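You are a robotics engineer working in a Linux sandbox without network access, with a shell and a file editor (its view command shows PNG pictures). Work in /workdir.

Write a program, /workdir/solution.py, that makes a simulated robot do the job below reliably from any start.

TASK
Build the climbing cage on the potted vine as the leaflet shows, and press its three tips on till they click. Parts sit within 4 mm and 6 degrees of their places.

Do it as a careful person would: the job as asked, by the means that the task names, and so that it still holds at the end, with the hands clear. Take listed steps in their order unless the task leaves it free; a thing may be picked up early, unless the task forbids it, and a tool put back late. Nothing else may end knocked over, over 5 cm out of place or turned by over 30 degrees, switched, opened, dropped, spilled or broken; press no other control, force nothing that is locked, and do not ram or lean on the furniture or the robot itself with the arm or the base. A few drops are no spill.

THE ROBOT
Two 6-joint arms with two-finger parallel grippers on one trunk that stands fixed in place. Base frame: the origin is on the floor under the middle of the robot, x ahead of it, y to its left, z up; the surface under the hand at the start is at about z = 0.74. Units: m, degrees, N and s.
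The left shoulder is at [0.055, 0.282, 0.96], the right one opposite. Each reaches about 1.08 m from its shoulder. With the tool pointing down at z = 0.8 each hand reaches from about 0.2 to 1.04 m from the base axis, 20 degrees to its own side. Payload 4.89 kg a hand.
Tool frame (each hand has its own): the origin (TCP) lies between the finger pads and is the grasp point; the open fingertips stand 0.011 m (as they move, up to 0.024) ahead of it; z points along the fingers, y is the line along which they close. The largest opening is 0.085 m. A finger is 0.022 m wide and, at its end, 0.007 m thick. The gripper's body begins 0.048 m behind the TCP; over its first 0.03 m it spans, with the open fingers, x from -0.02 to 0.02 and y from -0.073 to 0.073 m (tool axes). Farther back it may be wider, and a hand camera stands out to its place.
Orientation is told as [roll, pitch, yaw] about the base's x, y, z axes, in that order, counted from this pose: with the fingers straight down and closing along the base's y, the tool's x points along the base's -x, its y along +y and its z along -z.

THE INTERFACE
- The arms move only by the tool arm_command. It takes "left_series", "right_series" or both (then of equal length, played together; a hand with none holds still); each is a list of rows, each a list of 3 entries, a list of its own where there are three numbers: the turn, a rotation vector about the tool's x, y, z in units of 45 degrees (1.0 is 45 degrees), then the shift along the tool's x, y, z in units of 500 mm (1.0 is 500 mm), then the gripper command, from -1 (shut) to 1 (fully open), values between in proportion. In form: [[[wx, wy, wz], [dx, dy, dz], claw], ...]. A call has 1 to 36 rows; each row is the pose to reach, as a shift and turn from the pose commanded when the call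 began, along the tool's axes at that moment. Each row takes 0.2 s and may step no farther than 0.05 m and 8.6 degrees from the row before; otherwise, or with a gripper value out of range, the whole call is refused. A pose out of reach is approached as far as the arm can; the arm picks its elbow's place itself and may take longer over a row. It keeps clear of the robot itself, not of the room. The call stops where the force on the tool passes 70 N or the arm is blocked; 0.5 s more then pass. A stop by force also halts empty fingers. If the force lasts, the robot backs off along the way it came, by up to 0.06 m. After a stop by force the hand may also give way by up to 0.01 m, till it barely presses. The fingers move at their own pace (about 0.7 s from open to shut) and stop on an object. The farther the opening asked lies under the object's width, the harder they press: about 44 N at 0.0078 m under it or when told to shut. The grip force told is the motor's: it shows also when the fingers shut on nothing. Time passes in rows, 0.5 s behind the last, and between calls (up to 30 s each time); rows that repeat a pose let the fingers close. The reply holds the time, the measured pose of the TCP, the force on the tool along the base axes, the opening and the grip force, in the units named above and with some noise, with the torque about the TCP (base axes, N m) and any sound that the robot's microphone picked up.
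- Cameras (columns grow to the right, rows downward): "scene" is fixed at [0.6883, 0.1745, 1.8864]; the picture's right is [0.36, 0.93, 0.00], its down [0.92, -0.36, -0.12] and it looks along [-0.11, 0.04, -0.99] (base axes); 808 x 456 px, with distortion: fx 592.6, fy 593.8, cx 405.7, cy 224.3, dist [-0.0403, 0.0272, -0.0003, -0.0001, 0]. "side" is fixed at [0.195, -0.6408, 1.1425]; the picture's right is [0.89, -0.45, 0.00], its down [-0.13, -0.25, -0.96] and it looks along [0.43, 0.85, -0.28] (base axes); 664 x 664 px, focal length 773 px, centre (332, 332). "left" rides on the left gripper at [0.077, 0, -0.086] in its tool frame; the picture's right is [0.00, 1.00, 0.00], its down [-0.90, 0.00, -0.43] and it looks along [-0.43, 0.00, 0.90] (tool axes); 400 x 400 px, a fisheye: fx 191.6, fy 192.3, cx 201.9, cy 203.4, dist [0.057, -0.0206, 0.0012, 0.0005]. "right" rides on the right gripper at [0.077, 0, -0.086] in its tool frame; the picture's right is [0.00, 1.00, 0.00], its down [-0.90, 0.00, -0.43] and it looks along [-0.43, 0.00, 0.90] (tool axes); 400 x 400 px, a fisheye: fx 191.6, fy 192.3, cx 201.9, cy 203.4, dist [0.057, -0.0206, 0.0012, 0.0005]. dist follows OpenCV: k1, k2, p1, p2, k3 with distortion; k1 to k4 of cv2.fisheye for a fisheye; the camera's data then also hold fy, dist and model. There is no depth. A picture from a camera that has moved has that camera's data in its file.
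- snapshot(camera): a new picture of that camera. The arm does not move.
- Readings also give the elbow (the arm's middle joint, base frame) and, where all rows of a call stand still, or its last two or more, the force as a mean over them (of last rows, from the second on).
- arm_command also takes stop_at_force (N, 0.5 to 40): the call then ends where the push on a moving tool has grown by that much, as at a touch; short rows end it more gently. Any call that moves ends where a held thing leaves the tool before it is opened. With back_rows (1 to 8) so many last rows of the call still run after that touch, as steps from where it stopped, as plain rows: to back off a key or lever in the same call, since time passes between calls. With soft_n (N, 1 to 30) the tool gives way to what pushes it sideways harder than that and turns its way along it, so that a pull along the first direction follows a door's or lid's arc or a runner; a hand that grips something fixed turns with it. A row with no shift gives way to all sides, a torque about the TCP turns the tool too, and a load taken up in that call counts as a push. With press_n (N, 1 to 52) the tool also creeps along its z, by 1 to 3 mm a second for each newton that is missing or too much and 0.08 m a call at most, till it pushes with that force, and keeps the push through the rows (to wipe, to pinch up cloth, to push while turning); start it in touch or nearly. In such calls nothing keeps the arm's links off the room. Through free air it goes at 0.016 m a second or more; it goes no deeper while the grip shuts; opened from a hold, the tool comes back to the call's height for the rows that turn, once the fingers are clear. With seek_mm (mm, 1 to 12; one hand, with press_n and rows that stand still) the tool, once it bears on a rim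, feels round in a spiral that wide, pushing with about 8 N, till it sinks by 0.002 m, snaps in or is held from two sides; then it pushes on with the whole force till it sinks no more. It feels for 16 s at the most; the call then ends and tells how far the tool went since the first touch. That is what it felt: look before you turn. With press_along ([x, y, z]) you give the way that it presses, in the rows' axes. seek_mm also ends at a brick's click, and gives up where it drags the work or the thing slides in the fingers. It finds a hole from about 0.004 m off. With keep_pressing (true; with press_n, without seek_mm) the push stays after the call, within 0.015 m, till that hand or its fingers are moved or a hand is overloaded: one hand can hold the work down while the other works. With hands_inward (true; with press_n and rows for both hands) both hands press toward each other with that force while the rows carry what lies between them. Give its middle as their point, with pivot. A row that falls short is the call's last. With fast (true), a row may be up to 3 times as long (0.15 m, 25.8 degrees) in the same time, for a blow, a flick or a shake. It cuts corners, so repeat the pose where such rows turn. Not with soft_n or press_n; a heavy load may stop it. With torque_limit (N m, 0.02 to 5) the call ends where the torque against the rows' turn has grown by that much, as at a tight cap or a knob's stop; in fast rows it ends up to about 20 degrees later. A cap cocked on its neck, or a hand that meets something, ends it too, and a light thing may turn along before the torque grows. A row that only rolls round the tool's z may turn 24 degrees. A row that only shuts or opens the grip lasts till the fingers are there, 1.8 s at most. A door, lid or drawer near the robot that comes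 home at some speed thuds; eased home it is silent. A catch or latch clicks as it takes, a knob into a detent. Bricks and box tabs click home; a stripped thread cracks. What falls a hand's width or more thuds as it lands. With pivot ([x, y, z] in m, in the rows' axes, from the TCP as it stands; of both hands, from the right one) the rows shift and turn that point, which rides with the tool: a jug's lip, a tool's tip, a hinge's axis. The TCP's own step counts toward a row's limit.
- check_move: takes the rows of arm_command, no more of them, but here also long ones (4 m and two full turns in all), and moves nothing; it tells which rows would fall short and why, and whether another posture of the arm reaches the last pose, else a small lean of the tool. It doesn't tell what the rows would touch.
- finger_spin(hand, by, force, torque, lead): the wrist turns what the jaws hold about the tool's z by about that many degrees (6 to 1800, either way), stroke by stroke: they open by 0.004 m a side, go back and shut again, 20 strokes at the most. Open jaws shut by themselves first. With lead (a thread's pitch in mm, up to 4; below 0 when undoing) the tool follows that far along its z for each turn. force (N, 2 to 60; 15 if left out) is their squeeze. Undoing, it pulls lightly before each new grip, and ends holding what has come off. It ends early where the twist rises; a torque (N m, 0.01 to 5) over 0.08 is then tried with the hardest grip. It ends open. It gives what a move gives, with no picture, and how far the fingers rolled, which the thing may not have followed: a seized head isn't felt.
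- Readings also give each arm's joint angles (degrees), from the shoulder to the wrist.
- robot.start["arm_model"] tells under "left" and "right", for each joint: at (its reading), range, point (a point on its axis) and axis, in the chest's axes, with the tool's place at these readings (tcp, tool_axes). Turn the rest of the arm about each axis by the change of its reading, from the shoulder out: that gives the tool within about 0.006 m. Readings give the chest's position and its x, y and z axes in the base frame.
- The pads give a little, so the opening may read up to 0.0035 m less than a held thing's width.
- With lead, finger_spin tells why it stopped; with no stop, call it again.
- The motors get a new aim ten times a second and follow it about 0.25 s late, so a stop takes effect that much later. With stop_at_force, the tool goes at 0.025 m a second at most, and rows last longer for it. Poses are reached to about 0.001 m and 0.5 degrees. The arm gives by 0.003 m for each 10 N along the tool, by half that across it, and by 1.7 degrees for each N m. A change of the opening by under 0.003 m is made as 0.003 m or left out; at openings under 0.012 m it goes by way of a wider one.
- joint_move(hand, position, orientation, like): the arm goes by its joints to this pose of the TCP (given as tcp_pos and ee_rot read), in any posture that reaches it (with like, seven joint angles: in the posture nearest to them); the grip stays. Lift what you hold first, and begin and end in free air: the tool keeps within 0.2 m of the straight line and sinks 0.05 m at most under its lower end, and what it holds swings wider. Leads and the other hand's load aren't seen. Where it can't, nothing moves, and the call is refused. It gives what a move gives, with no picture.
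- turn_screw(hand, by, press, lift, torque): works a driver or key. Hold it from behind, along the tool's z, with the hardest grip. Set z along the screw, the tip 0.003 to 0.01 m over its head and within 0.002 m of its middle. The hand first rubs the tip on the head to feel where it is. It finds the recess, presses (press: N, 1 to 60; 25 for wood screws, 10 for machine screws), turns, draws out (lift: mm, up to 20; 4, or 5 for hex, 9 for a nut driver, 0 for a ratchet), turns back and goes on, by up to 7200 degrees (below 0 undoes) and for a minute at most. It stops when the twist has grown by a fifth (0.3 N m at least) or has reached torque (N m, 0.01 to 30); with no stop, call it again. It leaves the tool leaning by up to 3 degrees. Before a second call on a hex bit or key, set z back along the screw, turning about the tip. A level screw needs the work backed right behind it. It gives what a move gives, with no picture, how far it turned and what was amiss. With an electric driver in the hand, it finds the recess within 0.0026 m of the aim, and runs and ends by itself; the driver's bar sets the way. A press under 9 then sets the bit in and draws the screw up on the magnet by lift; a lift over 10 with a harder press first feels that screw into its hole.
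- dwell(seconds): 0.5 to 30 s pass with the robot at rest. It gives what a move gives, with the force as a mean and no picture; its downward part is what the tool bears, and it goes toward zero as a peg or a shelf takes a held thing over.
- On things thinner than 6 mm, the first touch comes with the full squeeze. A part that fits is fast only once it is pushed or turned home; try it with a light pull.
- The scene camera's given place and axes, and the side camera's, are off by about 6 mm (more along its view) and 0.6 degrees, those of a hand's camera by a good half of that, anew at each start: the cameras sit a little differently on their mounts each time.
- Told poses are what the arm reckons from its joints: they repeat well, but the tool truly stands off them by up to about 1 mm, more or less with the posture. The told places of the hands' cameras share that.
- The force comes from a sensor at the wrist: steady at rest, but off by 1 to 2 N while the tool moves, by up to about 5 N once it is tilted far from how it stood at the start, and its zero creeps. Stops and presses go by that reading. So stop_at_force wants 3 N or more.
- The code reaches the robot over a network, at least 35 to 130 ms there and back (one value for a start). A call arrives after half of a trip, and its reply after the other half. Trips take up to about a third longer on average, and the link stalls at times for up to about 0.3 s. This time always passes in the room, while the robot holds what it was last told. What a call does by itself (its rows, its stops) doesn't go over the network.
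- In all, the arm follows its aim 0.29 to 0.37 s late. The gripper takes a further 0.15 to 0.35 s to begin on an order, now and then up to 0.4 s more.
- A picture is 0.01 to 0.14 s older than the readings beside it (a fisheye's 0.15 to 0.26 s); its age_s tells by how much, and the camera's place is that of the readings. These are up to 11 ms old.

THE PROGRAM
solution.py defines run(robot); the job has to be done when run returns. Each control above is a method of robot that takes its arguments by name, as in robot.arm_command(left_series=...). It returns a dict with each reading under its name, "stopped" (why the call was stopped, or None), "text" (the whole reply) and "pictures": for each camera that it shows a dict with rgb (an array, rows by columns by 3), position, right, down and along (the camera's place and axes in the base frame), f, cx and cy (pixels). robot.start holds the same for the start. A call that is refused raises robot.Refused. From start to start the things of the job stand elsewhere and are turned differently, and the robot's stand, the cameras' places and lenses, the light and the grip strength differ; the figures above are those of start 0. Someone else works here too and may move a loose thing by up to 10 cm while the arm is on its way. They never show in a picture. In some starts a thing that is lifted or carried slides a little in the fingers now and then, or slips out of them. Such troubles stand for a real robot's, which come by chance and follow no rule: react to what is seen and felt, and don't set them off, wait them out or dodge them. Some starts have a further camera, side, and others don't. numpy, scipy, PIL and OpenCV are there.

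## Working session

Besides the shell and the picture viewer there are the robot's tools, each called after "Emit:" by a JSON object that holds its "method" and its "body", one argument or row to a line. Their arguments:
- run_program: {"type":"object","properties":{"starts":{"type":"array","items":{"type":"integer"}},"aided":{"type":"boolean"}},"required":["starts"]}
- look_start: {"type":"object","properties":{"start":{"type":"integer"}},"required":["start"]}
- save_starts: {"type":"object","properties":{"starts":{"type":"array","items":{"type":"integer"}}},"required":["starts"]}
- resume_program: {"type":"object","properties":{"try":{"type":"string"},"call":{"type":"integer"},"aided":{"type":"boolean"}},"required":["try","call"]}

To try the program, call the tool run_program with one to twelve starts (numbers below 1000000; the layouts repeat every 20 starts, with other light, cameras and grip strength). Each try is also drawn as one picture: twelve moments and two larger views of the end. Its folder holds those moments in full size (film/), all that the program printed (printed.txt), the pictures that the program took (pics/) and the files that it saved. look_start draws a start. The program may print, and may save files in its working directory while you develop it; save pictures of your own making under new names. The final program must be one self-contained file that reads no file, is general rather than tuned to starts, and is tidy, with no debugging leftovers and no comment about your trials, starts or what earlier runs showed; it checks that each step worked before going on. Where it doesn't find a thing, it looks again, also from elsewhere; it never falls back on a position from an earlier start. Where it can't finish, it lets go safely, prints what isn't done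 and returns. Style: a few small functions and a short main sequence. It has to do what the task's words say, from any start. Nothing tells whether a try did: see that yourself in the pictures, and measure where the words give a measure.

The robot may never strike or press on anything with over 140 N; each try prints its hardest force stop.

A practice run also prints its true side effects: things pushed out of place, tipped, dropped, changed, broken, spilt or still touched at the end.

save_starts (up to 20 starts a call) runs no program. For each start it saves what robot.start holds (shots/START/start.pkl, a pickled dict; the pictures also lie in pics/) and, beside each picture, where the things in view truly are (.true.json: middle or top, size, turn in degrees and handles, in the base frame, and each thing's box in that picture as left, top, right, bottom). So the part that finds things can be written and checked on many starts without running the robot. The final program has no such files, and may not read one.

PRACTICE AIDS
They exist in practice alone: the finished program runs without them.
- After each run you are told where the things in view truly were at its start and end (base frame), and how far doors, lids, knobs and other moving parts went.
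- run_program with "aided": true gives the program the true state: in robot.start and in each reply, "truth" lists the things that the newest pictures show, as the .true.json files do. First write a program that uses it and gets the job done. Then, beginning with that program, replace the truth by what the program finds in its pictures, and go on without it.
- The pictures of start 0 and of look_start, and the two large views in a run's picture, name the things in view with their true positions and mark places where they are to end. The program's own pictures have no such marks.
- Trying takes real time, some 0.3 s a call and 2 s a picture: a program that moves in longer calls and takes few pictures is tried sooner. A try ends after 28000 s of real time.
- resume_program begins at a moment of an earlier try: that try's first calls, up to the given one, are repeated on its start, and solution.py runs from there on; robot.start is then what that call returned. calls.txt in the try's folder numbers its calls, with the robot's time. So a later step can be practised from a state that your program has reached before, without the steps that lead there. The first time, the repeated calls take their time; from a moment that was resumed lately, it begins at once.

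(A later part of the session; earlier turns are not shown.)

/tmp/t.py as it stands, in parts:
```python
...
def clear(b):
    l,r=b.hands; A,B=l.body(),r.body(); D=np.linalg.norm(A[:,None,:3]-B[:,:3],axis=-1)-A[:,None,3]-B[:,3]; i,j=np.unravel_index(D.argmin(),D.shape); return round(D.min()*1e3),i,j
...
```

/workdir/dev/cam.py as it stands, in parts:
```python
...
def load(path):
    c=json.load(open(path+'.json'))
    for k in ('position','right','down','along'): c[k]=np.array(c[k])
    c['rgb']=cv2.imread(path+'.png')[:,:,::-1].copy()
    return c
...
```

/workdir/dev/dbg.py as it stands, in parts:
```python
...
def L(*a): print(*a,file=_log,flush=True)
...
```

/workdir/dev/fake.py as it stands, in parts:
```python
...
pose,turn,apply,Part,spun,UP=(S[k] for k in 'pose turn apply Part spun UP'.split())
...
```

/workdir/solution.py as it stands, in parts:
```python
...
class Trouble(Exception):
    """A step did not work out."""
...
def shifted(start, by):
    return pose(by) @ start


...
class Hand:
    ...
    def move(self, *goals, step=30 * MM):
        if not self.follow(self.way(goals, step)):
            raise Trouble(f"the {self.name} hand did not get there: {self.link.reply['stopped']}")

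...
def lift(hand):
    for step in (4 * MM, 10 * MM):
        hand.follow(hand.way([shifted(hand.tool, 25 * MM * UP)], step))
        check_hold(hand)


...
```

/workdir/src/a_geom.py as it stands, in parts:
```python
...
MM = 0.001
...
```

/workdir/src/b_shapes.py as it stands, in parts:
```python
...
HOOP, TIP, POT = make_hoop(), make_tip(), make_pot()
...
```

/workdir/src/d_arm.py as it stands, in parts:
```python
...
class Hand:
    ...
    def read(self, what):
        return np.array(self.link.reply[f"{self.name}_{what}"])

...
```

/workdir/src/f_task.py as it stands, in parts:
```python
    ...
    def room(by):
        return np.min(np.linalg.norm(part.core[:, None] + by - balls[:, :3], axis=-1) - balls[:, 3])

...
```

```bash
cd /workdir && cat dev/t_watch2.py dev/mk.sh && cat dev/rv.py && cat dev/fake.py
```

```text
exec(open('/workdir/dev/rv.py').read().split("if __name__")[0])
import glob
src=open('src/e_look.py').read(); src=src[src.index('def watch('):]
for a,b in zip(sys.argv[3::2],sys.argv[4::2]): assert a in src; src=src.replace(a,b)
exec(src)
r='012_13'; call=sorted(int(f[-8:-4]) for f in glob.glob(rundir(r)+'/s0*.pkl'))[1]
rng=np.random.default_rng(int(sys.argv[1])); got={}
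def travel(b,h,g,*a): got['g']=g
rows=[]
for trial in range(int(sys.argv[2])):
    b=state(r,call); b.loose=[]; x,y=rng.uniform(.46,.66),rng.uniform(0.06,.27)
    b.pot.pose=pose([x,y,.74])@spun(rng.uniform(0,120)); b.board=pose([max(x,.58),y-.25,.749]); out=[]
    for kind in LEAFLET:
        hand=b.hands[0 if kind is HOOP else 1]
        for h in b.hands: put(h,h.rest)
        post=next_post(b,hand,kind); seat,standing=b.seat(kind,post)
        if kind is not HOOP:
            g=kind.grasps[0][1]; merit,goal=best_goal(b,hand,kind,g,[seat],.07)
            put(hand,shifted(goal@g,(standing+.028)*UP)); t=seat[:3,3]+standing*UP; watch(b,hand.other,t)
            eye=apply(got['g'],CAMERA_PLACE); ang=abs(wrapped(bearing(t-eye)-bearing(t-apply(hand.tool,CAMERA_PLACE))))
            balls=b.obstacles(); balls=balls[np.linalg.norm(balls[:,:3]-t,axis=1)>.03]
            fr=lambda bl:np.min(np.linalg.norm(np.linspace(t+.007*UP,eye,60)[:,None]-bl[:,:3],axis=-1)-bl[:,3],initial=.03)*1e3
            ps=np.array([b.home(TIP,q)[:2,3] for q in range(3) if q!=post])-t[:2]; side=abs(ps@unit(np.cross(UP,eye-t))[:2]).min()*1e3
            rows.append((LEAFLET.index(kind),side-15,fr(balls[balls[:,3]<.0089]),ang,np.linalg.norm(eye-t)*1e3))
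        b.mounted.append((post,Part(kind,b.home(kind,post))))
rows=np.array(rows)
for k in (0,4,8):
    q=rows[rows[:,0]==k]; print(k,len(q),'all<0',(q[:,1]<0).sum(),'all<5',(q[:,1]<5).sum(),'stakes<6',(q[:,2]<6).sum(),'angle',np.percentile(q[:,3],[0,10,50,90,100]),'dist',np.percentile(q[:,4],[50,90,100]))
#!/bin/bash
cd /workdir; cat src/[a-z]_*.py > solution.py
[ "$1" != final ] && cat dev/dbg.py >> solution.py
python3 -c "import solution" && wc -l solution.py
import sys,glob,json,time,pickle,os; sys.path.insert(0,'/workdir/dev'); os.chdir('/workdir')
for f in sorted(glob.glob('/workdir/src/[a-z]_*.py')): exec(compile(open(f).read(),f,'exec'))
from sheet import sheet
np.set_printoptions(precision=2,suppress=True,linewidth=170)
KINDS={k.name:k for k in (LONG_STAKE,SHORT_STAKE,HOOP,TIP,POT)}
class RH: pass
def rundir(r): return sorted(glob.glob(f'runs/{r}'.replace('_','_start') if '_' in r else f'runs/{r}*'))[-1]
def raw(r,n): return pickle.load(open(f'{rundir(r)}/p{n:03d}.pkl','rb'))
def npics(r): return len(glob.glob(f'{rundir(r)}/p[0-9]*.pkl'))
def rp(r,n,mounts=None):
    d=raw(r,n); hs={}
    for k,(tool,gap,load) in d['hands'].items(): h=hs[k]=RH(); h.name,h.tool,h.gap,h.load,h.mount=k,tool,gap,load,d['mount']
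    hs['left'].other,hs['right'].other=hs['right'],hs['left']; h=hs[d['name']]
    if mounts and d['name'] in mounts: h.mount=mounts[d['name']]
    p=Picture(h,d['data']); p.raw=d['data']['rgb']; p.t=d['t']; p.truth=d['truth']; p.no=n
    p.tools={**p.tools,**{k:v.tool for k,v in hs.items()}}; return p
def mounts(r):
    m={}
    for f in fits(r): m.update(f['mounts'])
    return m
def fits(r): return pickle.load(open(f'{rundir(r)}/fits.pkl','rb'))
def mk(t): return Part(KINDS[t[0]],np.array(t[1]),t[2])
def draw(p,parts,z=3,crop=True,others=()):
    im=cv2.resize((255*(p.raw/255.)**.7).astype(np.uint8),None,fx=z,fy=z,interpolation=cv2.INTER_CUBIC); al=[]
    m=cv2.resize(p.open_view,None,fx=z,fy=z,interpolation=cv2.INTER_NEAREST); im[m==0,2]=np.maximum(im[m==0,2],90)
    p=p.among([*parts,*others])
    for part in parts:
        pts,px,out,_=outline(p,part)
        if not len(px): continue
        off,ok=edge_offsets(p,part.kind.colour,px,out,2)
        for uv,o,k in zip(px,off,ok):
            a=(uv+.5)*z; al.append(a); cv2.circle(im,(int(a[0]),int(a[1])),1 if z>2 else 0,(255,255,255) if k and abs(o)<1 else (255,0,255),-1)
    if not crop or not al: return im
    al=np.array(al); c=(al.min(0)+al.max(0))/2; h=(np.ptp(al,axis=0).max()/2+10*z)
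    return cv2.getRectSubPix(im,(int(2*h),int(2*h)),tuple(c))
def show(args,crop=True,size=500,ncol=3):
    ims=[]
    for no in args:
        if '_' in no or (len(no)==3 and no[0]=='0'): r=no; continue
        if no.startswith('p'): ims.append(draw(rp(r,int(no[1:])),[],crop=False)); continue
        f=fits(r)[int(no)]
        for n in f['pics']: ims.append(draw(rp(r,n,f['mounts']),[mk(t) for t in f['parts']],crop=crop,others=[mk(t) for t in f['others']]))
    sheet(ims,'v/a.png',min(ncol,len(ims)),size)
def state(r,call):
    st=pickle.load(open(f'{rundir(r)}/s{call:04d}.pkl','rb')); rob=RH(); rob.start=dict(st['start']); b=Bench(rob)
    for h in b.hands: put(h,h.rest)
    b.pot=mk(st['pot']); b.board=np.array(st['board']); b.loose=[mk(t) for t in st['loose']]; b.mounted=[(p,mk(t)) for p,t in st['mounted']]
    for h,(m,o,l) in zip(b.hands,st['hands']):
        h.mount=np.array(m); h.load=l and mk(l)
        if l: h.load.holder=h
    return b
def put(h,T,gap=.02):
    h.link.reply.update({h.name+'_tcp_pos':T[:3,3].tolist(),h.name+'_ee_rot':Rotation.from_matrix(T[:3,:3]@TOOL_DOWN).as_euler('xyz',degrees=True).tolist(),h.name+'_finger_gap':gap})
if __name__=='__main__':
    a=sys.argv[1:]; show([x for x in a if x!='-f'],'-f' not in a,int(os.environ.get('S',500)),int(os.environ.get('N',3)))
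"""fake.py layout [seed] : kinematic stand-in with synthetic pictures; smoke test only"""
import sys,os,json,pickle,time
import numpy as np, cv2
lay=int(sys.argv[1]); seed=int(sys.argv[2]) if len(sys.argv)>2 else 0; DROP=float(os.environ.get('DROP',0))
os.makedirs(f'/tmp/fake{lay}',exist_ok=True)
s0=pickle.load(open(f'/workdir/shots/{lay}/start.pkl','rb')); things={}
for c in ['scene','side','left','right']:
    for t in json.load(open(f'/workdir/shots/{lay}/pics/000_{c}.true.json'))['things']: things[(t['name'],tuple(t['centre']))]=t
os.chdir(f'/tmp/fake{lay}'); os.system('rm -f *.pkl')
S={}; exec(compile(open('/workdir/solution.py').read(),'solution.py','exec'),S); g=type('G',(),S); rng=np.random.default_rng(seed)
pose,turn,apply,Part,spun,UP=(S[k] for k in 'pose turn apply Part spun UP'.split())
NOM=pose([.077,0,-.086],np.array([[0,1,0],[-.9026,0,-.4305],[-.4305,0,.9026]]).T)
COL={'long stake':(50,95,55),'hoop':(50,95,55),'potted vine':(50,95,55),'short stake':(150,170,80),'tip':(200,100,40)}
def lying(kind,xy,z=.74):
    if kind is g.HOOP: return pose([*xy,z])@spun(rng.uniform(0,360))
    return pose([*xy,z+kind.width/2],turn('yz',90,rng.uniform(0,360)))@pose(-kind.core.mean(0))
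class Robot:
    class Refused(Exception): pass
    def __init__(s):
        s.t=0; s.parts=[]; s.held={}; s.heard=None; s.done=[]
        cs=lambda n:[np.array(k[1]) for k in things if k[0]==n]
        t=[t for k,t in things.items() if k[0]=='potted vine'][0]; yaw=[v for k,v in t.items() if 'yaw' in k or 'turn' in k][0]
        s.pot=Part(g.POT,pose([*t['centre'][:2],.74])@spun(yaw+90))
        a=cs('short stake')+[c-[.058,0,0] for c in cs('long stake')]; mid=np.array([np.median([c[0] for c in a]),(min(c[1] for c in a)+max(c[1] for c in a))/2,.749]); s.mid=mid
        for y in (-.062,0,.062): s.parts+=[Part(g.SHORT_STAKE,pose(mid+[0,y,0])),Part(g.LONG_STAKE,pose(mid+[.058,y,0]))]
        s.parts+=[Part(g.HOOP,lying(g.HOOP,c[:2],.749)) for c in cs('cage hoop')]
        tips=cs('stake tip'); tips+=[mid+[-.12,.04*i,0] for i in range(3-len(tips))]
        s.parts+=[Part(g.TIP,lying(g.TIP,c[:2],s.floor(c,.012))) for c in tips]
        s.tool={h:pose(s0[h+'_tcp_pos'],turn('xyz',s0[h+'_ee_rot'])@g.TOOL_DOWN) for h in ('left','right')}; s.gap={'left':.085,'right':.085}
        s.start={**s0,**s.reply()}
    def floor(s,c,m=0): return .749 if (abs(c[:2]-s.mid[:2])<g.BOARD_HALF+m).all() else .74
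    def reply(s,stopped=None):
        r={'time':round(s.t,1),'stopped':stopped,'text':f'heard: {s.heard}' if s.heard else ''}; s.heard=None
        for h,T in s.tool.items():
            r.update({h+'_tcp_pos':T[:3,3].tolist(),h+'_ee_rot':g.Rotation.from_matrix(T[:3,:3]@g.TOOL_DOWN).as_euler('xyz',degrees=True).tolist(),h+'_finger_gap':s.gap[h],h+'_ft_force':[0.,0,0],h+'_joint angles':[0.]*7})
        return r
    def dwell(s,seconds): s.t+=seconds+.5; return s.reply()
    def check_move(s,**k): assert 1<=len(list(k.values())[0])<=36; return {'text':'every row is in reach','stopped':None}
    def seat_of(s,p):
        for z in ([.19,.267] if p.kind is g.HOOP else [g.LEVELS[p.kind]]):
            for d in ([0*UP] if p.kind is g.HOOP else g.THIRDS):
                c=apply(s.pot.pose,.055*d+z*UP); e=p.pose[:3,3]-c
                if np.hypot(*e[:2])<.003 and -.01<e[2]<.02: return c
    def arm_command(s,left_series=None,right_series=None,**o):
        h='left' if left_series else 'right'; rows=left_series or right_series; T0=s.tool[h].copy(); prev=np.eye(4); assert 1<=len(rows)<=36
        for w,d,c in rows:
            st=pose(np.array(d)*.5,g.Rotation.from_rotvec(np.array(w)*45,degrees=True).as_matrix()); e=np.linalg.inv(prev)@st; prev=st; s.t+=.2
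            if np.linalg.norm(e[:3,3])>.05 or np.degrees(g.Rotation.from_matrix(e[:3,:3]).magnitude())>8.6 or abs(c)>1: raise s.Refused('row too long')
            s.tool[h]=T0@st; want=.085*(c+1)/2
            if h in s.held:
                p,rel=s.held[h]; p.pose=s.tool[h]@rel; c=s.seat_of(p)
                if want>s.gap[h]:
                    del s.held[h]; s.gap[h]=want
                    if c is not None: p.pose[:3,3]=c; s.done.append(p)
                elif c is not None and o.get('stop_at_force',0)>15:
                    if p.pose[2,3]-c[2]>.002: s.heard='snap'
                    s.tool[h]=T0=g.shifted(s.tool[h],c-p.pose[:3,3]); p.pose=s.tool[h]@rel; return s.reply('force')
                elif c is not None and 'stop_at_force' in o and p.pose[2,3]-c[2]<(.007 if p.kind is g.TIP else 0): return s.reply('force')
                elif 'stop_at_force' in o and p.pose[2,3]<.8 and apply(p.pose,p.kind.skin[:,:3])[:,2].min()<s.floor(p.middle)+.0005: return s.reply('force')
                elif c is None and rng.random()<DROP:
                    xy=p.middle[:2]+rng.normal(0,.03,2); v=xy-s.pot.pose[:2,3]; xy=s.pot.pose[:2,3]+v*max(1,.16/np.linalg.norm(v))
                    p.pose=lying(p.kind,xy,s.floor(xy,.03)); del s.held[h]; s.gap[h]=want; s.heard='thud'; print('dropped',p.kind.name,xy); return s.reply('left the tool')
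            else:
                s.gap[h]=want
                for p in s.parts:
                    q=apply(np.linalg.inv(s.tool[h])@p.pose,p.kind.core)
                    if want<.005 and ((abs(q[:,0])<.013)&(abs(q[:,1])<.008)&(abs(q[:,2]-.008)<.018)).any():
                        s.held[h]=(p,np.linalg.inv(s.tool[h])@p.pose); s.gap[h]=.028 if p.kind is g.TIP and abs(s.held[h][1][1,2])>.7 else p.kind.width
        s.t+=.7; return s.reply()
    def snapshot(s,camera):
        d=dict(s0['pictures'][camera]); F=s.tool[camera]@NOM; d.update(position=F[:3,3].copy(),right=F[:3,0],down=F[:3,1],along=F[:3,2]); F=F@g.nudge([.002,-.001,.003,.003,0,-.004])
        P=g.Picture.__new__(g.Picture); P.focal=np.array([d['f'],d['fy']]); P.centre=np.array([d['cx'],d['cy']]); P.distortion=np.r_[d['dist'][::-1],1]
        im=np.full((400,400,3),190,np.float32); Z=np.full((400,400),9,np.float32)
        for p in [s.pot]+s.parts:
            q=apply(np.linalg.inv(F)@p.pose,p.kind.skin[:,:3]); ix=np.clip(np.round(P.project(q)).astype(int),0,399); z=np.full((400,400),9,np.float32); z[ix[:,1],ix[:,0]]=np.linalg.norm(q,axis=1)
            z=cv2.morphologyEx(z,cv2.MORPH_OPEN,np.ones((5,5),np.uint8)); m=z<Z; im[m]=COL[p.kind.name]; Z[m]=z[m]
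        d['rgb']=np.clip(cv2.GaussianBlur(cv2.dilate(im,np.ones((1,1))),(0,0),.8)+rng.normal(0,2,im.shape),0,255).astype(np.uint8)
        return {'pictures':{camera:d},'text':''}
r=Robot(); S['run'](r); print('layout',lay,'done',len(r.done),'t',round(r.t))
```

```bash
cd /workdir && (time python3 dev/t_watch2.py 1 25 'askew / 8' '(askew / 20) ** 2') 2>&1 | tail -7 & cd /workdir && python3 dev/t_watch2.py 1 25 'askew / 8' '(askew / 14) ** 2'; wait
```

```text
0 75 all<0 3 all<5 4 stakes<6 0 angle [ 56.39  77.49 115.42 141.34 161.63] dist [260.34 300.39 300.39]
4 75 all<0 0 all<5 0 stakes<6 0 angle [ 75.  90. 105. 120. 150.] dist [300.39 300.39 300.39]
8 75 all<0 0 all<5 0 stakes<6 0 angle [ 75.  90. 105. 120. 135.] dist [260.34 260.34 300.39]

real	2m56.327s
user	2m52.846s
sys	0m0.084s
0 75 all<0 3 all<5 5 stakes<6 0 angle [ 56.39  79.95 111.38 139.43 158.01] dist [300.39 300.39 300.39]
4 75 all<0 0 all<5 0 stakes<6 0 angle [ 75.  90. 105. 120. 150.] dist [300.39 300.39 300.39]
8 75 all<0 0 all<5 0 stakes<6 0 angle [ 75.  90. 105. 120. 120.] dist [260.34 260.34 300.39]
```

```bash
cd /workdir && cat src/c_vision.py; diff <(cat src/[a-z]_*.py) dev/final_019.py
```

```text
# ---------------------------------------------------------------- pictures

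FAR = 9.0
CELL = 4 * MM


def hand_boxes(opening):
    """The gripper as boxes (low corner, high corner) in the tool frame."""
    half = opening / MM / 2
    ahead = 24 - 13 * (half / 42.5) ** 3
    side = [([-11, half, ahead - 6], [11, half + 7, ahead]),
            ([-11, half, ahead - 39], [11, half + 14, ahead - 6]),
            ([-20, half, -48], [20, half + 30, ahead - 39]),
            ([-20, half, -85], [20, max(68, half + 31), -40])]
    mirrored = [([a[0], -b[1], a[2]], [b[0], -a[1], b[2]]) for a, b in side]
    middle = [([-20, -43, -85], [20, 43, -48]), ([-57, -40, -190], [40, 40, -78]),
              ([40, -15, -130], [101, 15, -80])]
    return np.array(side + mirrored + middle) * MM


def box_points(box, count=2):
    steps = np.array(list(product(np.linspace(0, 1, count), repeat=3)))
    return box[0] + steps * (box[1] - box[0])


class Picture:
    """One shot of a hand's fisheye camera, white-balanced on the table."""

    def __init__(self, hand, data):
        self.hand, self.tools = hand, {h: h.tool for h in (hand, hand.other)}
        axes = Rotation.from_matrix(np.column_stack([data["right"], data["down"], data["along"]]))
        self.told = pose(data["position"], axes.as_matrix())
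        self.focal = np.array([data["f"], data["fy"]])
        self.centre = np.array([data["cx"], data["cy"]])
        self.distortion = np.r_[data["dist"][::-1], 1]
        self.rgb = data["rgb"] / self.white(data["rgb"].astype(np.float32))
        self.open_view = self.past([h for h in self.tools if h is hand or h.load])
        self.masks, self.depths = {}, {}

    @staticmethod
    def white(rgb):
        pixels = rgb[rgb.max(-1) > 0.6 * np.percentile(rgb.max(-1), 95)]
        tint = np.ptp(pixels, axis=1) / pixels.max(1)
        return np.median(pixels[tint <= max(0.25, np.percentile(tint, 40))], axis=0)

    @property
    def frame(self):
        return self.told @ self.hand.mount

    def project(self, local):
        radius = np.hypot(local[..., 0], local[..., 1]) + 1e-12
        angle = np.minimum(np.arctan2(radius, local[..., 2]), 1.5)
        scale = angle * np.polyval(self.distortion, angle ** 2) / radius
        return local[..., :2] * scale[..., None] * self.focal + self.centre

    def past(self, hands):
        """1 where the picture shows the room, 0 on these grippers and outside the lens."""
        mask = np.zeros(self.rgb.shape[:2], np.uint8)
        cv2.circle(mask[4:-4, 4:-4], tuple(int(c) - 4 for c in self.centre), int(1.12 * self.focal[0]), 1, -1)
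        for hand in hands:
            for box in hand_boxes(hand.gap)[:9]:
                corners = self.project(apply(np.linalg.inv(self.frame) @ hand.tool, box_points(box, 3)))
                cv2.fillConvexPoly(mask, cv2.convexHull(np.round(corners).astype(np.int32)), 0)
        return mask

    def to_camera(self, part):
        return np.linalg.inv(self.frame) @ (self.tools[part.holder] @ part.pose if part.holder else part.pose)

    def among(self, parts):
        """The same picture, knowing also how far off these parts are at each pixel, colour by colour."""
        picture = copy(self)
        picture.depths = dict(self.depths)
        for colour in {part.kind.colour for part in parts}:
            local = np.vstack([apply(self.to_camera(p), p.kind.skin[:, :3]) for p in parts if p.kind.colour is colour])
            depth = np.full(self.rgb.shape[:2], FAR, np.float32)
            np.minimum.at(depth, nearest(depth, self.project(local)), np.linalg.norm(local, axis=1).astype(np.float32))
            depth = cv2.morphologyEx(depth, cv2.MORPH_OPEN, np.ones((5, 5), np.uint8))
            picture.depths[colour] = np.minimum(depth, self.depths.get(colour, FAR))
        return picture

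    def mask(self, colour):
        if colour not in self.masks:
            self.masks[colour] = cv2.GaussianBlur(colour(cv2.GaussianBlur(self.rgb, (0, 0), 0.8)), (0, 0), 1.2)
        return self.masks[colour]


def nearest(image, pixels):
    """The rows and columns of the nearest pixels; the image's border stands for all beyond it."""
    index = np.clip(np.round(pixels).astype(int), 0, np.array(image.shape[1::-1]) - 1)
    return index[..., 1], index[..., 0]


def pick(image, pixels):
    return image[nearest(image, pixels)]


def shown(pictures, colour, points):
    """How well the pictures agree, from 0 to 1, that something not yet known has the colour at these places."""
    total = count = 0
    for picture in pictures:
        unknown = picture.open_view
        for depth in picture.depths.values():
            unknown = unknown & (cv2.erode(depth, np.ones((3, 3), np.uint8)) == FAR)
        index = nearest(unknown, picture.project(apply(np.linalg.inv(picture.frame), points)))
        total, count = total + unknown[index] * picture.mask(colour)[index], count + unknown[index]
    return total / np.maximum(count, min(0.7 * len(pictures), 3))


# ---------------------------------------------------------------- fitting outlines

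def outline(picture, part):
    """The part's visible outline: its points, their pixels, the outward directions in the picture,
    and how far each point moves outward there when it shifts along the camera's axes."""
    frame, skin = picture.to_camera(part), part.kind.skin
    rays = unit(skin[:, :3] + frame[:3, :3].T @ frame[:3, 3])
    grazed = skin[abs(np.sum(rays * skin[:, 3:], 1)) < 0.052]
    local, normals = apply(frame, grazed[:, :3]), grazed[:, 3:] @ frame[:3, :3].T
    pixels = picture.project(local)
    slopes = np.stack([picture.project(local + 1e-6 * axis) - pixels for axis in np.eye(3)], -1) / 1e-6
    tangents = np.einsum("nij,nj->ni", slopes, np.cross(normals, local))
    outward = unit(tangents[:, ::-1] * [1, -1])
    outward *= np.sign(np.einsum("ni,nij,nj->n", outward, slopes, normals))[:, None]
    beside, distance = pixels + 2.5 * outward, np.linalg.norm(local, axis=1)
    clear = pick(picture.open_view, pixels) & pick(picture.open_view, beside)
    for colour, depth in picture.depths.items():
        clear &= pick(depth, beside) == FAR if colour is part.kind.colour else pick(depth, pixels) > distance
    keep = np.flatnonzero(clear)
    keep = keep[np.unique(np.round(pixels[keep] / 1.2) @ [1, 1000], return_index=True)[1]]
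    return grazed[keep, :3], pixels[keep], outward[keep], np.einsum("ni,nij->nj", outward[keep], slopes[keep])


def edge_offsets(picture, colour, pixels, outward, reach):
    """How many pixels outward the colour ends at each outline point, and whether it does."""
    steps = np.arange(-reach - 2, reach + 2.01, 0.5)
    lines = pixels[:, None] + steps[:, None] * outward[:, None]
    across = outward[:, None, ::-1] * [0.7, -0.7]
    rgb = sum(cv2.remap(picture.rgb, (lines + k * across).astype(np.float32), None, cv2.INTER_LINEAR)
              for k in (-1, 0, 1)) / 3
    likeness = colour(rgb)
    ends = likeness[:, :-8] * (1 - likeness[:, 8:])
    contrast = rgb[:, :-8] - rgb[:, 8:]
    sharpness = np.sum((rgb[:, 3:-5] - rgb[:, 5:-3]) * unit(contrast), -1)
    best = np.argmax(ends * sharpness * (1 - 0.5 * (steps[4:-4] / reach) ** 2), 1)
    rows = np.arange(len(pixels))
    window = np.sum(rgb[rows[:, None], best[:, None] + np.arange(9)] * contrast[rows, best][:, None], -1)
    weights = np.clip(-np.diff(window), 0, None) ** 2 + 1e-12
    offsets = steps[best + 4] + weights @ np.arange(-1.75, 2, 0.5) / weights.sum(1)
    return offsets, (ends[rows, best] > 0.25) & (np.linalg.norm(contrast[rows, best], axis=1) > 0.04)


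def edge_equations(parts, pictures, reach):
    """Linear equations for nudges of the parts, then of each picture's camera, and last for how
    much all outlines swell in the pictures; also grades the parts."""
    columns = 6 * (len(parts) + len(pictures)) + 1
    blocks, offsets, tally = [np.zeros((0, columns))], [np.zeros(0)], np.zeros((len(parts), 2))
    for k, picture in enumerate(pictures, len(parts)):
        picture = picture.among(parts)
        for i, part in enumerate(parts):
            points, pixels, outward, slopes = outline(picture, part)
            if not len(points):
                continue
            off, found = edge_offsets(picture, part.kind.colour, pixels, outward, reach)
            tally[i] += np.sum(found & (abs(off) < 1)), len(off)
            frame, points, slopes = picture.to_camera(part), points[found], slopes[found]
            own, block = slopes @ frame[:3, :3], np.zeros((len(points), columns))
            block[:, 6 * i:6 * i + 6] = np.hstack([own, np.cross(points, own)])
            block[:, 6 * k:6 * k + 6] = -np.hstack([slopes, np.cross(apply(frame, points), slopes)])
            block[:, -1] = 1
            blocks.append(block)
            offsets.append(off[found])
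    for part, (found, expected) in zip(parts, tally):
        part.match, part.edges = found / max(expected, 20), int(found)
    return np.vstack(blocks), np.concatenate(offsets)


def fit(parts, pictures, leeway, reaches=(8, 5, 3, 2, 2), wobble=0.3, misplaced=0):
    """Moves the parts onto their outlines, as far as the leeway (nudges as columns) lets them.
    Each camera may be off by wobble mm, and all alike by misplaced mm: gives that common nudge."""
    pictures, common = [copy(picture) for picture in pictures], slack(misplaced, 0.08 * misplaced)
    cameras = np.c_[block_diag(*[slack(wobble, 0.08 * wobble)] * len(pictures)), np.tile(common, (len(pictures), 1))]
    basis = block_diag(leeway, cameras, 0.5)
    moved = np.zeros(basis.shape[1])
    for reach in reaches:
        slopes, offsets = edge_equations(parts, pictures, reach)
        slopes, step = slopes @ basis, np.zeros(len(moved))
        for _ in range(4):
            weights = 1 / (1 + ((offsets - slopes @ step) / (0.25 * reach)) ** 2)
            step = np.linalg.solve(slopes.T @ (slopes * weights[:, None]) + np.eye(len(moved)),
                                   slopes.T @ (weights * offsets) - moved)
        moved[:-1] += step[:-1]
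        nudges = [nudge(row) for row in (basis @ step)[:-1].reshape(-1, 6)]
        for part, change in zip(parts, nudges):
            part.pose = part.pose @ change
        for picture, change in zip(pictures, nudges[len(parts):]):
            picture.told = picture.told @ change
    return nudge(common @ moved[-7:-1])


def guesses(kind, pictures, centre, span):
    """Groups of rival poses, one group for each place within span of the centre that suggests such a part."""
    cores = np.round([apply(attitude, kind.core) / CELL for attitude in kind.attitudes]).astype(int)
    margin, half = abs(cores).max((0, 1)), np.ceil(np.array(span) / CELL).astype(int)
    cells = centre + CELL * (np.moveaxis(np.indices(2 * (half + margin) + 1), 0, -1) - half - margin)
    volume, above = np.zeros(cells.shape[:3], np.float32), cells[0, 0, :, 2] > TABLE - CELL
    volume[:, :, above] = shown(pictures, kind.colour, cells[:, :, above])
    inner = volume[tuple(slice(m, m + 2 * h + 1) for m, h in zip(margin, half))]
    seeds = np.argwhere(inner > max(0.4, np.sort(inner, None)[-4000:][0])) + margin
    strides = np.array(volume.strides) // volume.itemsize
    scores = np.array([volume.take((seeds @ strides)[:, None] + core @ strides).mean(1) for core in cores])
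    while scores.size and scores.max() > 0.5:
        attitude, seed = np.unravel_index(scores.argmax(), scores.shape)
        distance = np.linalg.norm(seeds[:, None] - seeds[seed] - cores[attitude], axis=-1).min(1) * CELL
        near = scores * (np.linalg.norm(seeds - seeds[seed], axis=1) * CELL < 25 * MM)
        rivals = []
        for a in np.argsort(-near.max(1))[:np.sum(near.max(1) > 0.8 * near.max())]:
            if all(np.trace(kind.attitudes[a][:3, :3].T @ rival[:3, :3]) < 2.7 for rival in rivals):
                rivals.append(shifted(kind.attitudes[a], cells[tuple(seeds[near[a].argmax()])]))
        yield rivals
        scores[:, distance < kind.width / 2 + 7 * MM] = 0


def find(kind, pictures, known, centre, span, count, tries=3):
    """Up to count parts of the kind, other than the known ones, within span of the centre."""
    pictures, found = [picture.among(known) for picture in pictures], []
    for rivals in islice(guesses(kind, pictures, centre, span), count + 4):
        parts = [Part(kind, rival) for rival in rivals[:tries]]
        for part in parts:
            fit([part], pictures, slack(10, 20), (7, 5, 3, 3, 2, 2))
            part.match *= lean(part.pose) < 165     # nothing balances on its point
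        best = max(parts, key=lambda part: part.evidence)
        best.either_way = any(p.evidence > 0.8 * best.evidence and lean(p.pose, best.pose[:3, 2]) > 90 for p in parts)
        found = distinct(found + [best])
        if sum(part.match > 0.8 for part in found) >= count:
            break
    return [part for part in found if part.match > 0.4][:count]


def distinct(parts):
    """The parts, best seen first, without the doubles."""
    kept = []
    for part in sorted(parts, key=lambda part: -part.evidence):
        if not any(map(part.overlaps, kept)):
            kept.append(part)
    return kept
10c10
< from itertools import islice, product, takewhile
---
> from itertools import islice, product
830d829
< UPRIGHT = 2.5               # degrees that a mounted part may lean
855c854
< def measure(bench, pictures, part=None, reaches=WIDE_REACHES[1:]):
---
> def measure(bench, pictures, part=None, reaches=(6, 4, 3, 2, 2)):
862c861
<         leeway = block_diag(leeway, in_fingers(part) if part.holder else slack(1, 3, 1, 4))
---
>         leeway = block_diag(leeway, in_fingers(part) if part.holder else slack(1, 1, 1, 4))
882c881
<     """Finds the pot from high up, then from close by; gives the close pictures."""
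---
>     """Finds the pot from high up, then from close by."""
900,909d898
<     return pictures
< 
< 
< def check_stakes(bench, pictures):
<     """A stake that leans, with nothing on it yet, counts as loose again."""
<     for post, part in list(takewhile(lambda entry: entry[1].kind.shoulder, reversed(bench.mounted))):
<         fit([part], [picture.among(bench.things([part])) for picture in pictures], slack(1, 3), WIDE_REACHES[1:])
<         if part.match > 0.55 and lean(part.pose) > UPRIGHT:
<             bench.mounted.remove((post, part))
<             bench.loose.append(part)
922,923c911,912
<     """Finds the loose parts of these kinds anew, on the table at the hand's side of the pot."""
<     bench.loose = [part for part in bench.loose if part.kind not in kinds or part.middle[2] > TABLE + 0.1]
---
>     """Finds the loose parts of these kinds anew, on the hand's side of the pot."""
>     bench.loose = [part for part in bench.loose if part.kind not in kinds]
1015,1024d1003
< def clear_sight(bench, target, eye):
<     """From 0 to 1, less where something hides the target or another post lines up with it."""
<     balls, posts = bench.obstacles(), np.array([bench.home(TIP, post)[:2, 3] for post in range(3)]) - target[:2]
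<     balls = balls[np.linalg.norm(balls[:, :3] - target, axis=1) > 30 * MM]
<     sight = np.linspace(target + 4 * MM * UP, eye, 30)
<     free = np.min(np.linalg.norm(sight[:, None] - balls[:, :3], axis=-1) - balls[:, 3])
<     beside = abs(posts[np.linalg.norm(posts, axis=1) > 30 * MM] @ unit(np.cross(UP, eye - target))[:2]).min()
<     return (ramp(free, -8 * MM, 10 * MM) + ramp(beside, 0, 24 * MM)) / 2
< 
< 
1027c1006,1009
<     space, across = Space(bench, hand, NARROW), bearing(target - apply(hand.other.tool, CAMERA_PLACE))
---
>     space = Space(bench, hand, NARROW)
>     balls = bench.obstacles()
>     balls = balls[np.linalg.norm(balls[:, :3] - target, axis=1) > 30 * MM]
>     across = bearing(target - apply(hand.other.tool, CAMERA_PLACE))
1031a1014,1015
>         sight = np.linspace(target + 4 * MM * UP, apply(tool, CAMERA_PLACE), 30)
>         free = np.min(np.linalg.norm(sight[:, None] - balls[:, :3], axis=-1) - balls[:, 3], initial=10 * MM)
1034,1035c1018,1019
<         return (space.merit(tool) + 42 * clear_sight(bench, target, apply(tool, CAMERA_PLACE)) - 50 * crossed
<                 - 100 * (space.room(tool) < 30 * MM) - askew / 8 - distance / 0.02 - abs(tilt - 50) / 15)
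---
>         return (space.merit(tool) - 100 * (space.room(tool) < 30 * MM) - 50 * crossed + 1.2 * free / MM
>                 - askew / 8 - distance / 0.02 - abs(tilt - 50) / 15)
1087c1071
<     for x, across in product((0.47, 0.54, 0.40) if kind is HOOP else (0.40, 0.34, 0.47), (0.27, 0.19, 0.35, 0.12, 0.43)):
---
>     for x, across in product((0.40, 0.34), (0.27, 0.19, 0.35, 0.12, 0.43)):
1344,1345c1328
<     in_place = apart(part.pose, bench.seat(kind, post)[0]) < 3.5 * MM and lean(part.pose) < UPRIGHT
<     if not (clicked or in_place and part.match > 0.5):
---
>     if not clicked and (part.match < 0.4 or apart(part.pose, bench.seat(kind, post)[0]) > 3.5 * MM):
1377c1360
<     check_stakes(bench, locate_pot(bench))
---
>     locate_pot(bench)
```

```bash
cd /workdir && python3 - <<'E'
import re
p='src/e_look.py'; s=open(p).read()
s=s.replace("""- 100 * (space.room(tool) < 30 * MM) - askew / 8 - distance / 0.02 - abs(tilt - 50) / 15)""","""- 100 * (space.room(tool) < 30 * MM) - (askew / 18) ** 2 - distance / 0.02 - abs(tilt - 50) / 15)""")
open(p,'w').write(s)
p='src/f_task.py'; s=open(p).read()
s=s.replace("""    for x, across in product((0.47, 0.54, 0.40) if kind is HOOP else (0.40, 0.34, 0.47), (0.27, 0.19, 0.35, 0.12, 0.43)):
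        place = np.array([x, bench.pot.pose[1, 3] + (across if kind is HOOP else -across), 0])
""","""    side, depths = (1, (0.47, 0.54, 0.40)) if kind is HOOP else (-1, (0.40, 0.34, 0.47))
    for x, across in product(depths, (0.27, 0.19, 0.35, 0.12, 0.43)):
        place = np.array([x, bench.pot.pose[1, 3] + side * across, 0])
""")
open(p,'w').write(s)
E
awk 'length>120 {print FILENAME": "FNR}' src/*.py; dev/mk.sh; (time python3 dev/fake.py 6 2>&1 | tail -15) & (DROP=0.002 python3 dev/fake.py 3 1 2>&1 | tail -25); wait
```

```text
1471 solution.py
The cage is built and its tips are pressed on.
troubles [] heard ['snap', 'snap', 'snap'] mounted 11 cpu 124
layout 6 done 11 t 732
dropped tip [0.7 0.4]
Setback: the tip slipped out.
The cage is built and its tips are pressed on.
troubles ['#456', '#456'] heard ['thud', 'snap', 'snap', 'snap'] mounted 11 cpu 156
layout 3 done 11 t 993
real	2m7.810s
user	2m2.938s
sys	0m1.441s
```

```bash
cd /workdir && cat dev/dbg.py; cat dev/lg.sh; cat dev/resume.sh; ls runs | tail -30; df -h /workdir | tail -1
```

```text
# ======== debugging hooks (not part of the final program)
import pickle, sys, traceback, time as _time
np.set_printoptions(precision=1,suppress=True,linewidth=200)
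_log=open('log.txt','w'); _pics=[]; _state={'calls':0}
def L(*a): print(*a,file=_log,flush=True)
def _d(p):
    return f"{p.kind.name}{'*' if p.holder else ''} {p.pose[:3,3]*1e3} lean {lean(p.pose):.1f}/{bearing(p.pose[:3,2]):.0f} m{p.match:.2f}/{p.edges}"
def _t(p): return p and (p.kind.name,p.pose.tolist(),p.holder and p.holder.name)
_ask=Link.ask
def ask(s,c,**k):
    r=_ask(s,c,**k); _state['calls']+=1
    for h in re.findall(r"heard: (.*)",r['text']): L(f'  ** heard {h} call {_state["calls"]}'); _state.setdefault('heard',[]).append(h)
    if c=='check_move':
        if 'fall short' in r['text']: L('  check:',re.sub(r'row [\d, ]+','',r['text'])[:90])
    else: _state['truth']=r.get('truth')
    return r
Link.ask=ask
_follow=Hand.follow
def follow(s,path,**o):
    r=_follow(s,path,**o); rep=s.link.reply; o={k:v for k,v in o.items() if k!='press_along'}
    L(f"  t{rep['time']} #{_state['calls']} {s.name[0]} n{len(path)} {o or ''} at {s.tool[:3,3]*1e3} err {(s.tool[:3,3]-path[-1][:3,3])*1e3} F{s.read('ft_force')} gap {s.gap*1e3:.1f} j6 {s.read('joint angles')[6]:.0f}",'|'+rep['stopped'][:140] if rep['stopped'] else '' if r else '|SHORT '+rep['text'][:200].replace('\n',' '))
    return r
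Hand.follow=follow
_pinit=Picture.__init__
def pinit(s,hand,data):
    _pinit(s,hand,data); s.no=len(_pics); _pics.append(0)
    d=dict(name=hand.name,hands={h.name:(h.tool,h.gap,bool(h.load)) for h in (hand,hand.other)},data=dict(data),mount=hand.mount.copy(),t=hand.link.reply['time'],truth=_state.get('truth'))
    with open(f'p{s.no:03d}.pkl','wb') as f: pickle.dump(d,f)
Picture.__init__=pinit
_fit=fit; _quiet=[0]; _fits=[]
def _keep(pictures,parts,before,others=()):
    _fits.append(dict(pics=[p.no for p in pictures],mounts={p.hand.name:p.hand.mount.copy() for p in pictures},parts=[_t(p) for p in parts],before=before,others=[_t(p) for p in others],grades=[(p.match,p.edges) for p in parts]))
    pickle.dump(_fits,open('fits.pkl','wb'))
def fit(parts,pictures,*a,**k):
    before=[p.pose.copy() for p in parts]; r=_fit(parts,pictures,*a,**k)
    if not _quiet[0]:
        _keep(pictures,parts,before)
        mv=lambda p,b:f"moved {(p.pose[:3,3]-b[:3,3])*1e3} {lean(p.pose,b[:3,2]):.1f}deg"
        if len(parts)==1: L(f' fit#{len(_fits)-1}',[q.no for q in pictures],_d(parts[0]),mv(parts[0],before[0]))
        else: L(f' fit#{len(_fits)-1}',[q.no for q in pictures],f'{parts[0].pose[:3,3]*1e3}',' '.join(f'{p.match:.2f}/{p.edges}' for p in parts[:-1]),'|',_d(parts[-1]),mv(parts[-1],before[-1]))
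        if k.get('misplaced'): L(' mount',r[:3,3]*1e3,Rotation.from_matrix(r[:3,:3]).as_rotvec(degrees=True))
    return r
_find=find
def find(kind,pictures,*a,**k):
    _quiet[0]+=1
    try: r=_find(kind,pictures,*a,**k)
    finally: _quiet[0]-=1
    _keep(pictures,r,None)
    L(f' find#{len(_fits)-1}',kind.name,[q.no for q in pictures],'; '.join(_d(p)[len(kind.name):] for p in r)); return r
def _save(b):
    st=dict(start={k:b.link.reply[k] for k in ('arm_model','chest position')},pot=_t(b.pot),board=None if b.board is None else b.board.tolist(),loose=[_t(p) for p in b.loose],
        mounted=[(q,_t(p)) for q,p in b.mounted],hands=[(h.mount.tolist(),h.opening,_t(h.load)) for h in b.hands])
    pickle.dump(st,open(f's{_state["calls"]:04d}.pkl','wb'))
def _wrap(name):
    f=globals()[name]
    def g(*a,**k):
        L('==',name,f'#{_state["calls"]}',*[x.name if isinstance(x,(Kind,Hand)) else _d(x) for x in a if isinstance(x,(Kind,Hand,Part))])
        if a and isinstance(a[0],Bench):
            _state['bench']=a[0]
            if name in ('fetch','mount','build','take','lay_down'): _save(a[0])
        try: return f(*a,**k)
        except Trouble as e:
            if not getattr(e,'said',0): L('!! TROUBLE',name,e); _state.setdefault('tr',[]).append(f"#{_state['calls']} {str(e)[:70]}"); e.said=1
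            raise
    globals()[name]=g
for _n in ('build','locate_pot','check_pot','locate_parts','calibrate','fetch','inspect','take','lay_down','mount','try_on','let_go','press_home','search','shove'):
    if _n in globals(): _wrap(_n)
_run=run
def run(robot):
    try: _run(robot)
    except Exception: L(traceback.format_exc()); print('EXC',traceback.format_exc()[-120:])
    finally:
        print('troubles',[t.split()[0] for t in _state.get('tr',[])],'heard',_state.get('heard'),'mounted',len(_state['bench'].mounted),'cpu',round(_time.process_time()))
#!/bin/bash
# short view of a run's log: lg.sh run [from-pattern]
d=$(ls -d /workdir/runs/$(echo $1 | sed "s/_/_start/")$([[ $1 == *_* ]] || echo "*") | tail -1)
grep -v "^  t.* [lr] n[0-9]*  at.*j6 -\?[0-9]* $" $d/log.txt | grep -v '^  File\|^    ' | sed -n "/${2:-.}/,\$p" | cut -c1-${W:-260} | ${H:-tail} -${N:-70}
#!/bin/bash
# resume.sh RUN_start CALL : debug build that starts from the saved bench state of that call
cd /workdir; dev/mk.sh
python3 - $1 $2 >> solution.py <<'P'
import pickle,sys
st=pickle.load(open(f"runs/{sys.argv[1].replace('_','_start')}/s{int(sys.argv[2]):04d}.pkl",'rb'))
import numpy as np
st['start']={k:(np.asarray(v).tolist() if k!='arm_model' else v) for k,v in st['start'].items()}
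print(f"""
_ST={st!r}
_binit=Bench.__init__
def binit(b,robot):
    robot.start={{**_ST['start'],**robot.start}}; _binit(b,robot)
    K={{k.name:k for k in (LONG_STAKE,SHORT_STAKE,HOOP,TIP,POT)}}; mk=lambda t:Part(K[t[0]],np.array(t[1]))
    b.pot=mk(_ST['pot']); b.board=np.array(_ST['board']); b.loose=[mk(t) for t in _ST['loose']]; b.mounted=[(p,mk(t)) for p,t in _ST['mounted']]
    for h,(m,o,l) in zip(b.hands,_ST['hands']):
        h.mount,h.calibrated,h.opening=np.array(m),True,o; h.load=l and mk(l)
        if l: h.load.holder=h
Bench.__init__=binit
""")
P
017_start55
017_start56
017_start59
017_start61
018_start60
018_start62
018_start63
018_start64
018_start65
018_start66
018_start67
018_start71
018_start74
018_start75
018_start77
018_start78
019_start106
019_start115
019_start124
019_start133
019_start142
019_start151
019_start160
019_start169
019_start178
019_start187
019_start196
019_start205
020_start205
021_start205
/dev/vda        252G  7.6G   74G  10% /
```

```bash
cd /workdir && cat > dev/fault.py <<'E'

# ======== fault injection (practice only)
_faults={1:8,5:8}; _lu=line_up; _so=set_on; _hoopfault=[7]
def line_up(bench,hand,post,spin):
    tool=_lu(bench,hand,post,spin); deg=_faults.pop(len(bench.mounted),0)
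    if deg:
        seat,standing=bench.seat(hand.load.kind,post); c=seat[:3,3]; a=(bench.pot.pose[0,3]*1e4)%360
        L('!! FAULT tilt',deg,a); tool=pose(c,turn('z',a)@turn('y',deg)@turn('z',-a))@pose(-c)@tool
        hand.move(shifted(tool,(standing+7*MM)*UP),step=5*MM)
    return tool
def set_on(bench,hand,post):
    if len(bench.mounted) in _hoopfault:
        _hoopfault.clear(); lift(hand); L('!! FAULT hoop'); raise Trouble('injected')
    _so(bench,hand,post)
E
dev/mk.sh && cat dev/fault.py >> solution.py && python3 dev/fake.py 5 2>&1 | tail; grep -n "FAULT\|TROUBLE" /tmp/fake5/log.txt
```

```text
1471 solution.py
Setback: the long stake does not sit in its place.
Setback: the short stake does not sit in its place.
Setback: injected.
The cage is built and its tips are pressed on.
troubles ['#170', '#425', '#583'] heard ['snap', 'snap', 'snap'] mounted 11 cpu 169
layout 5 done 13 t 1025
105:!! FAULT tilt 8 269.7800331529461
113:!! TROUBLE mount the long stake does not sit in its place
285:!! FAULT tilt 8 271.65447824711555
293:!! TROUBLE mount the short stake does not sit in its place
401:!! FAULT hoop
402:!! TROUBLE mount injected
```

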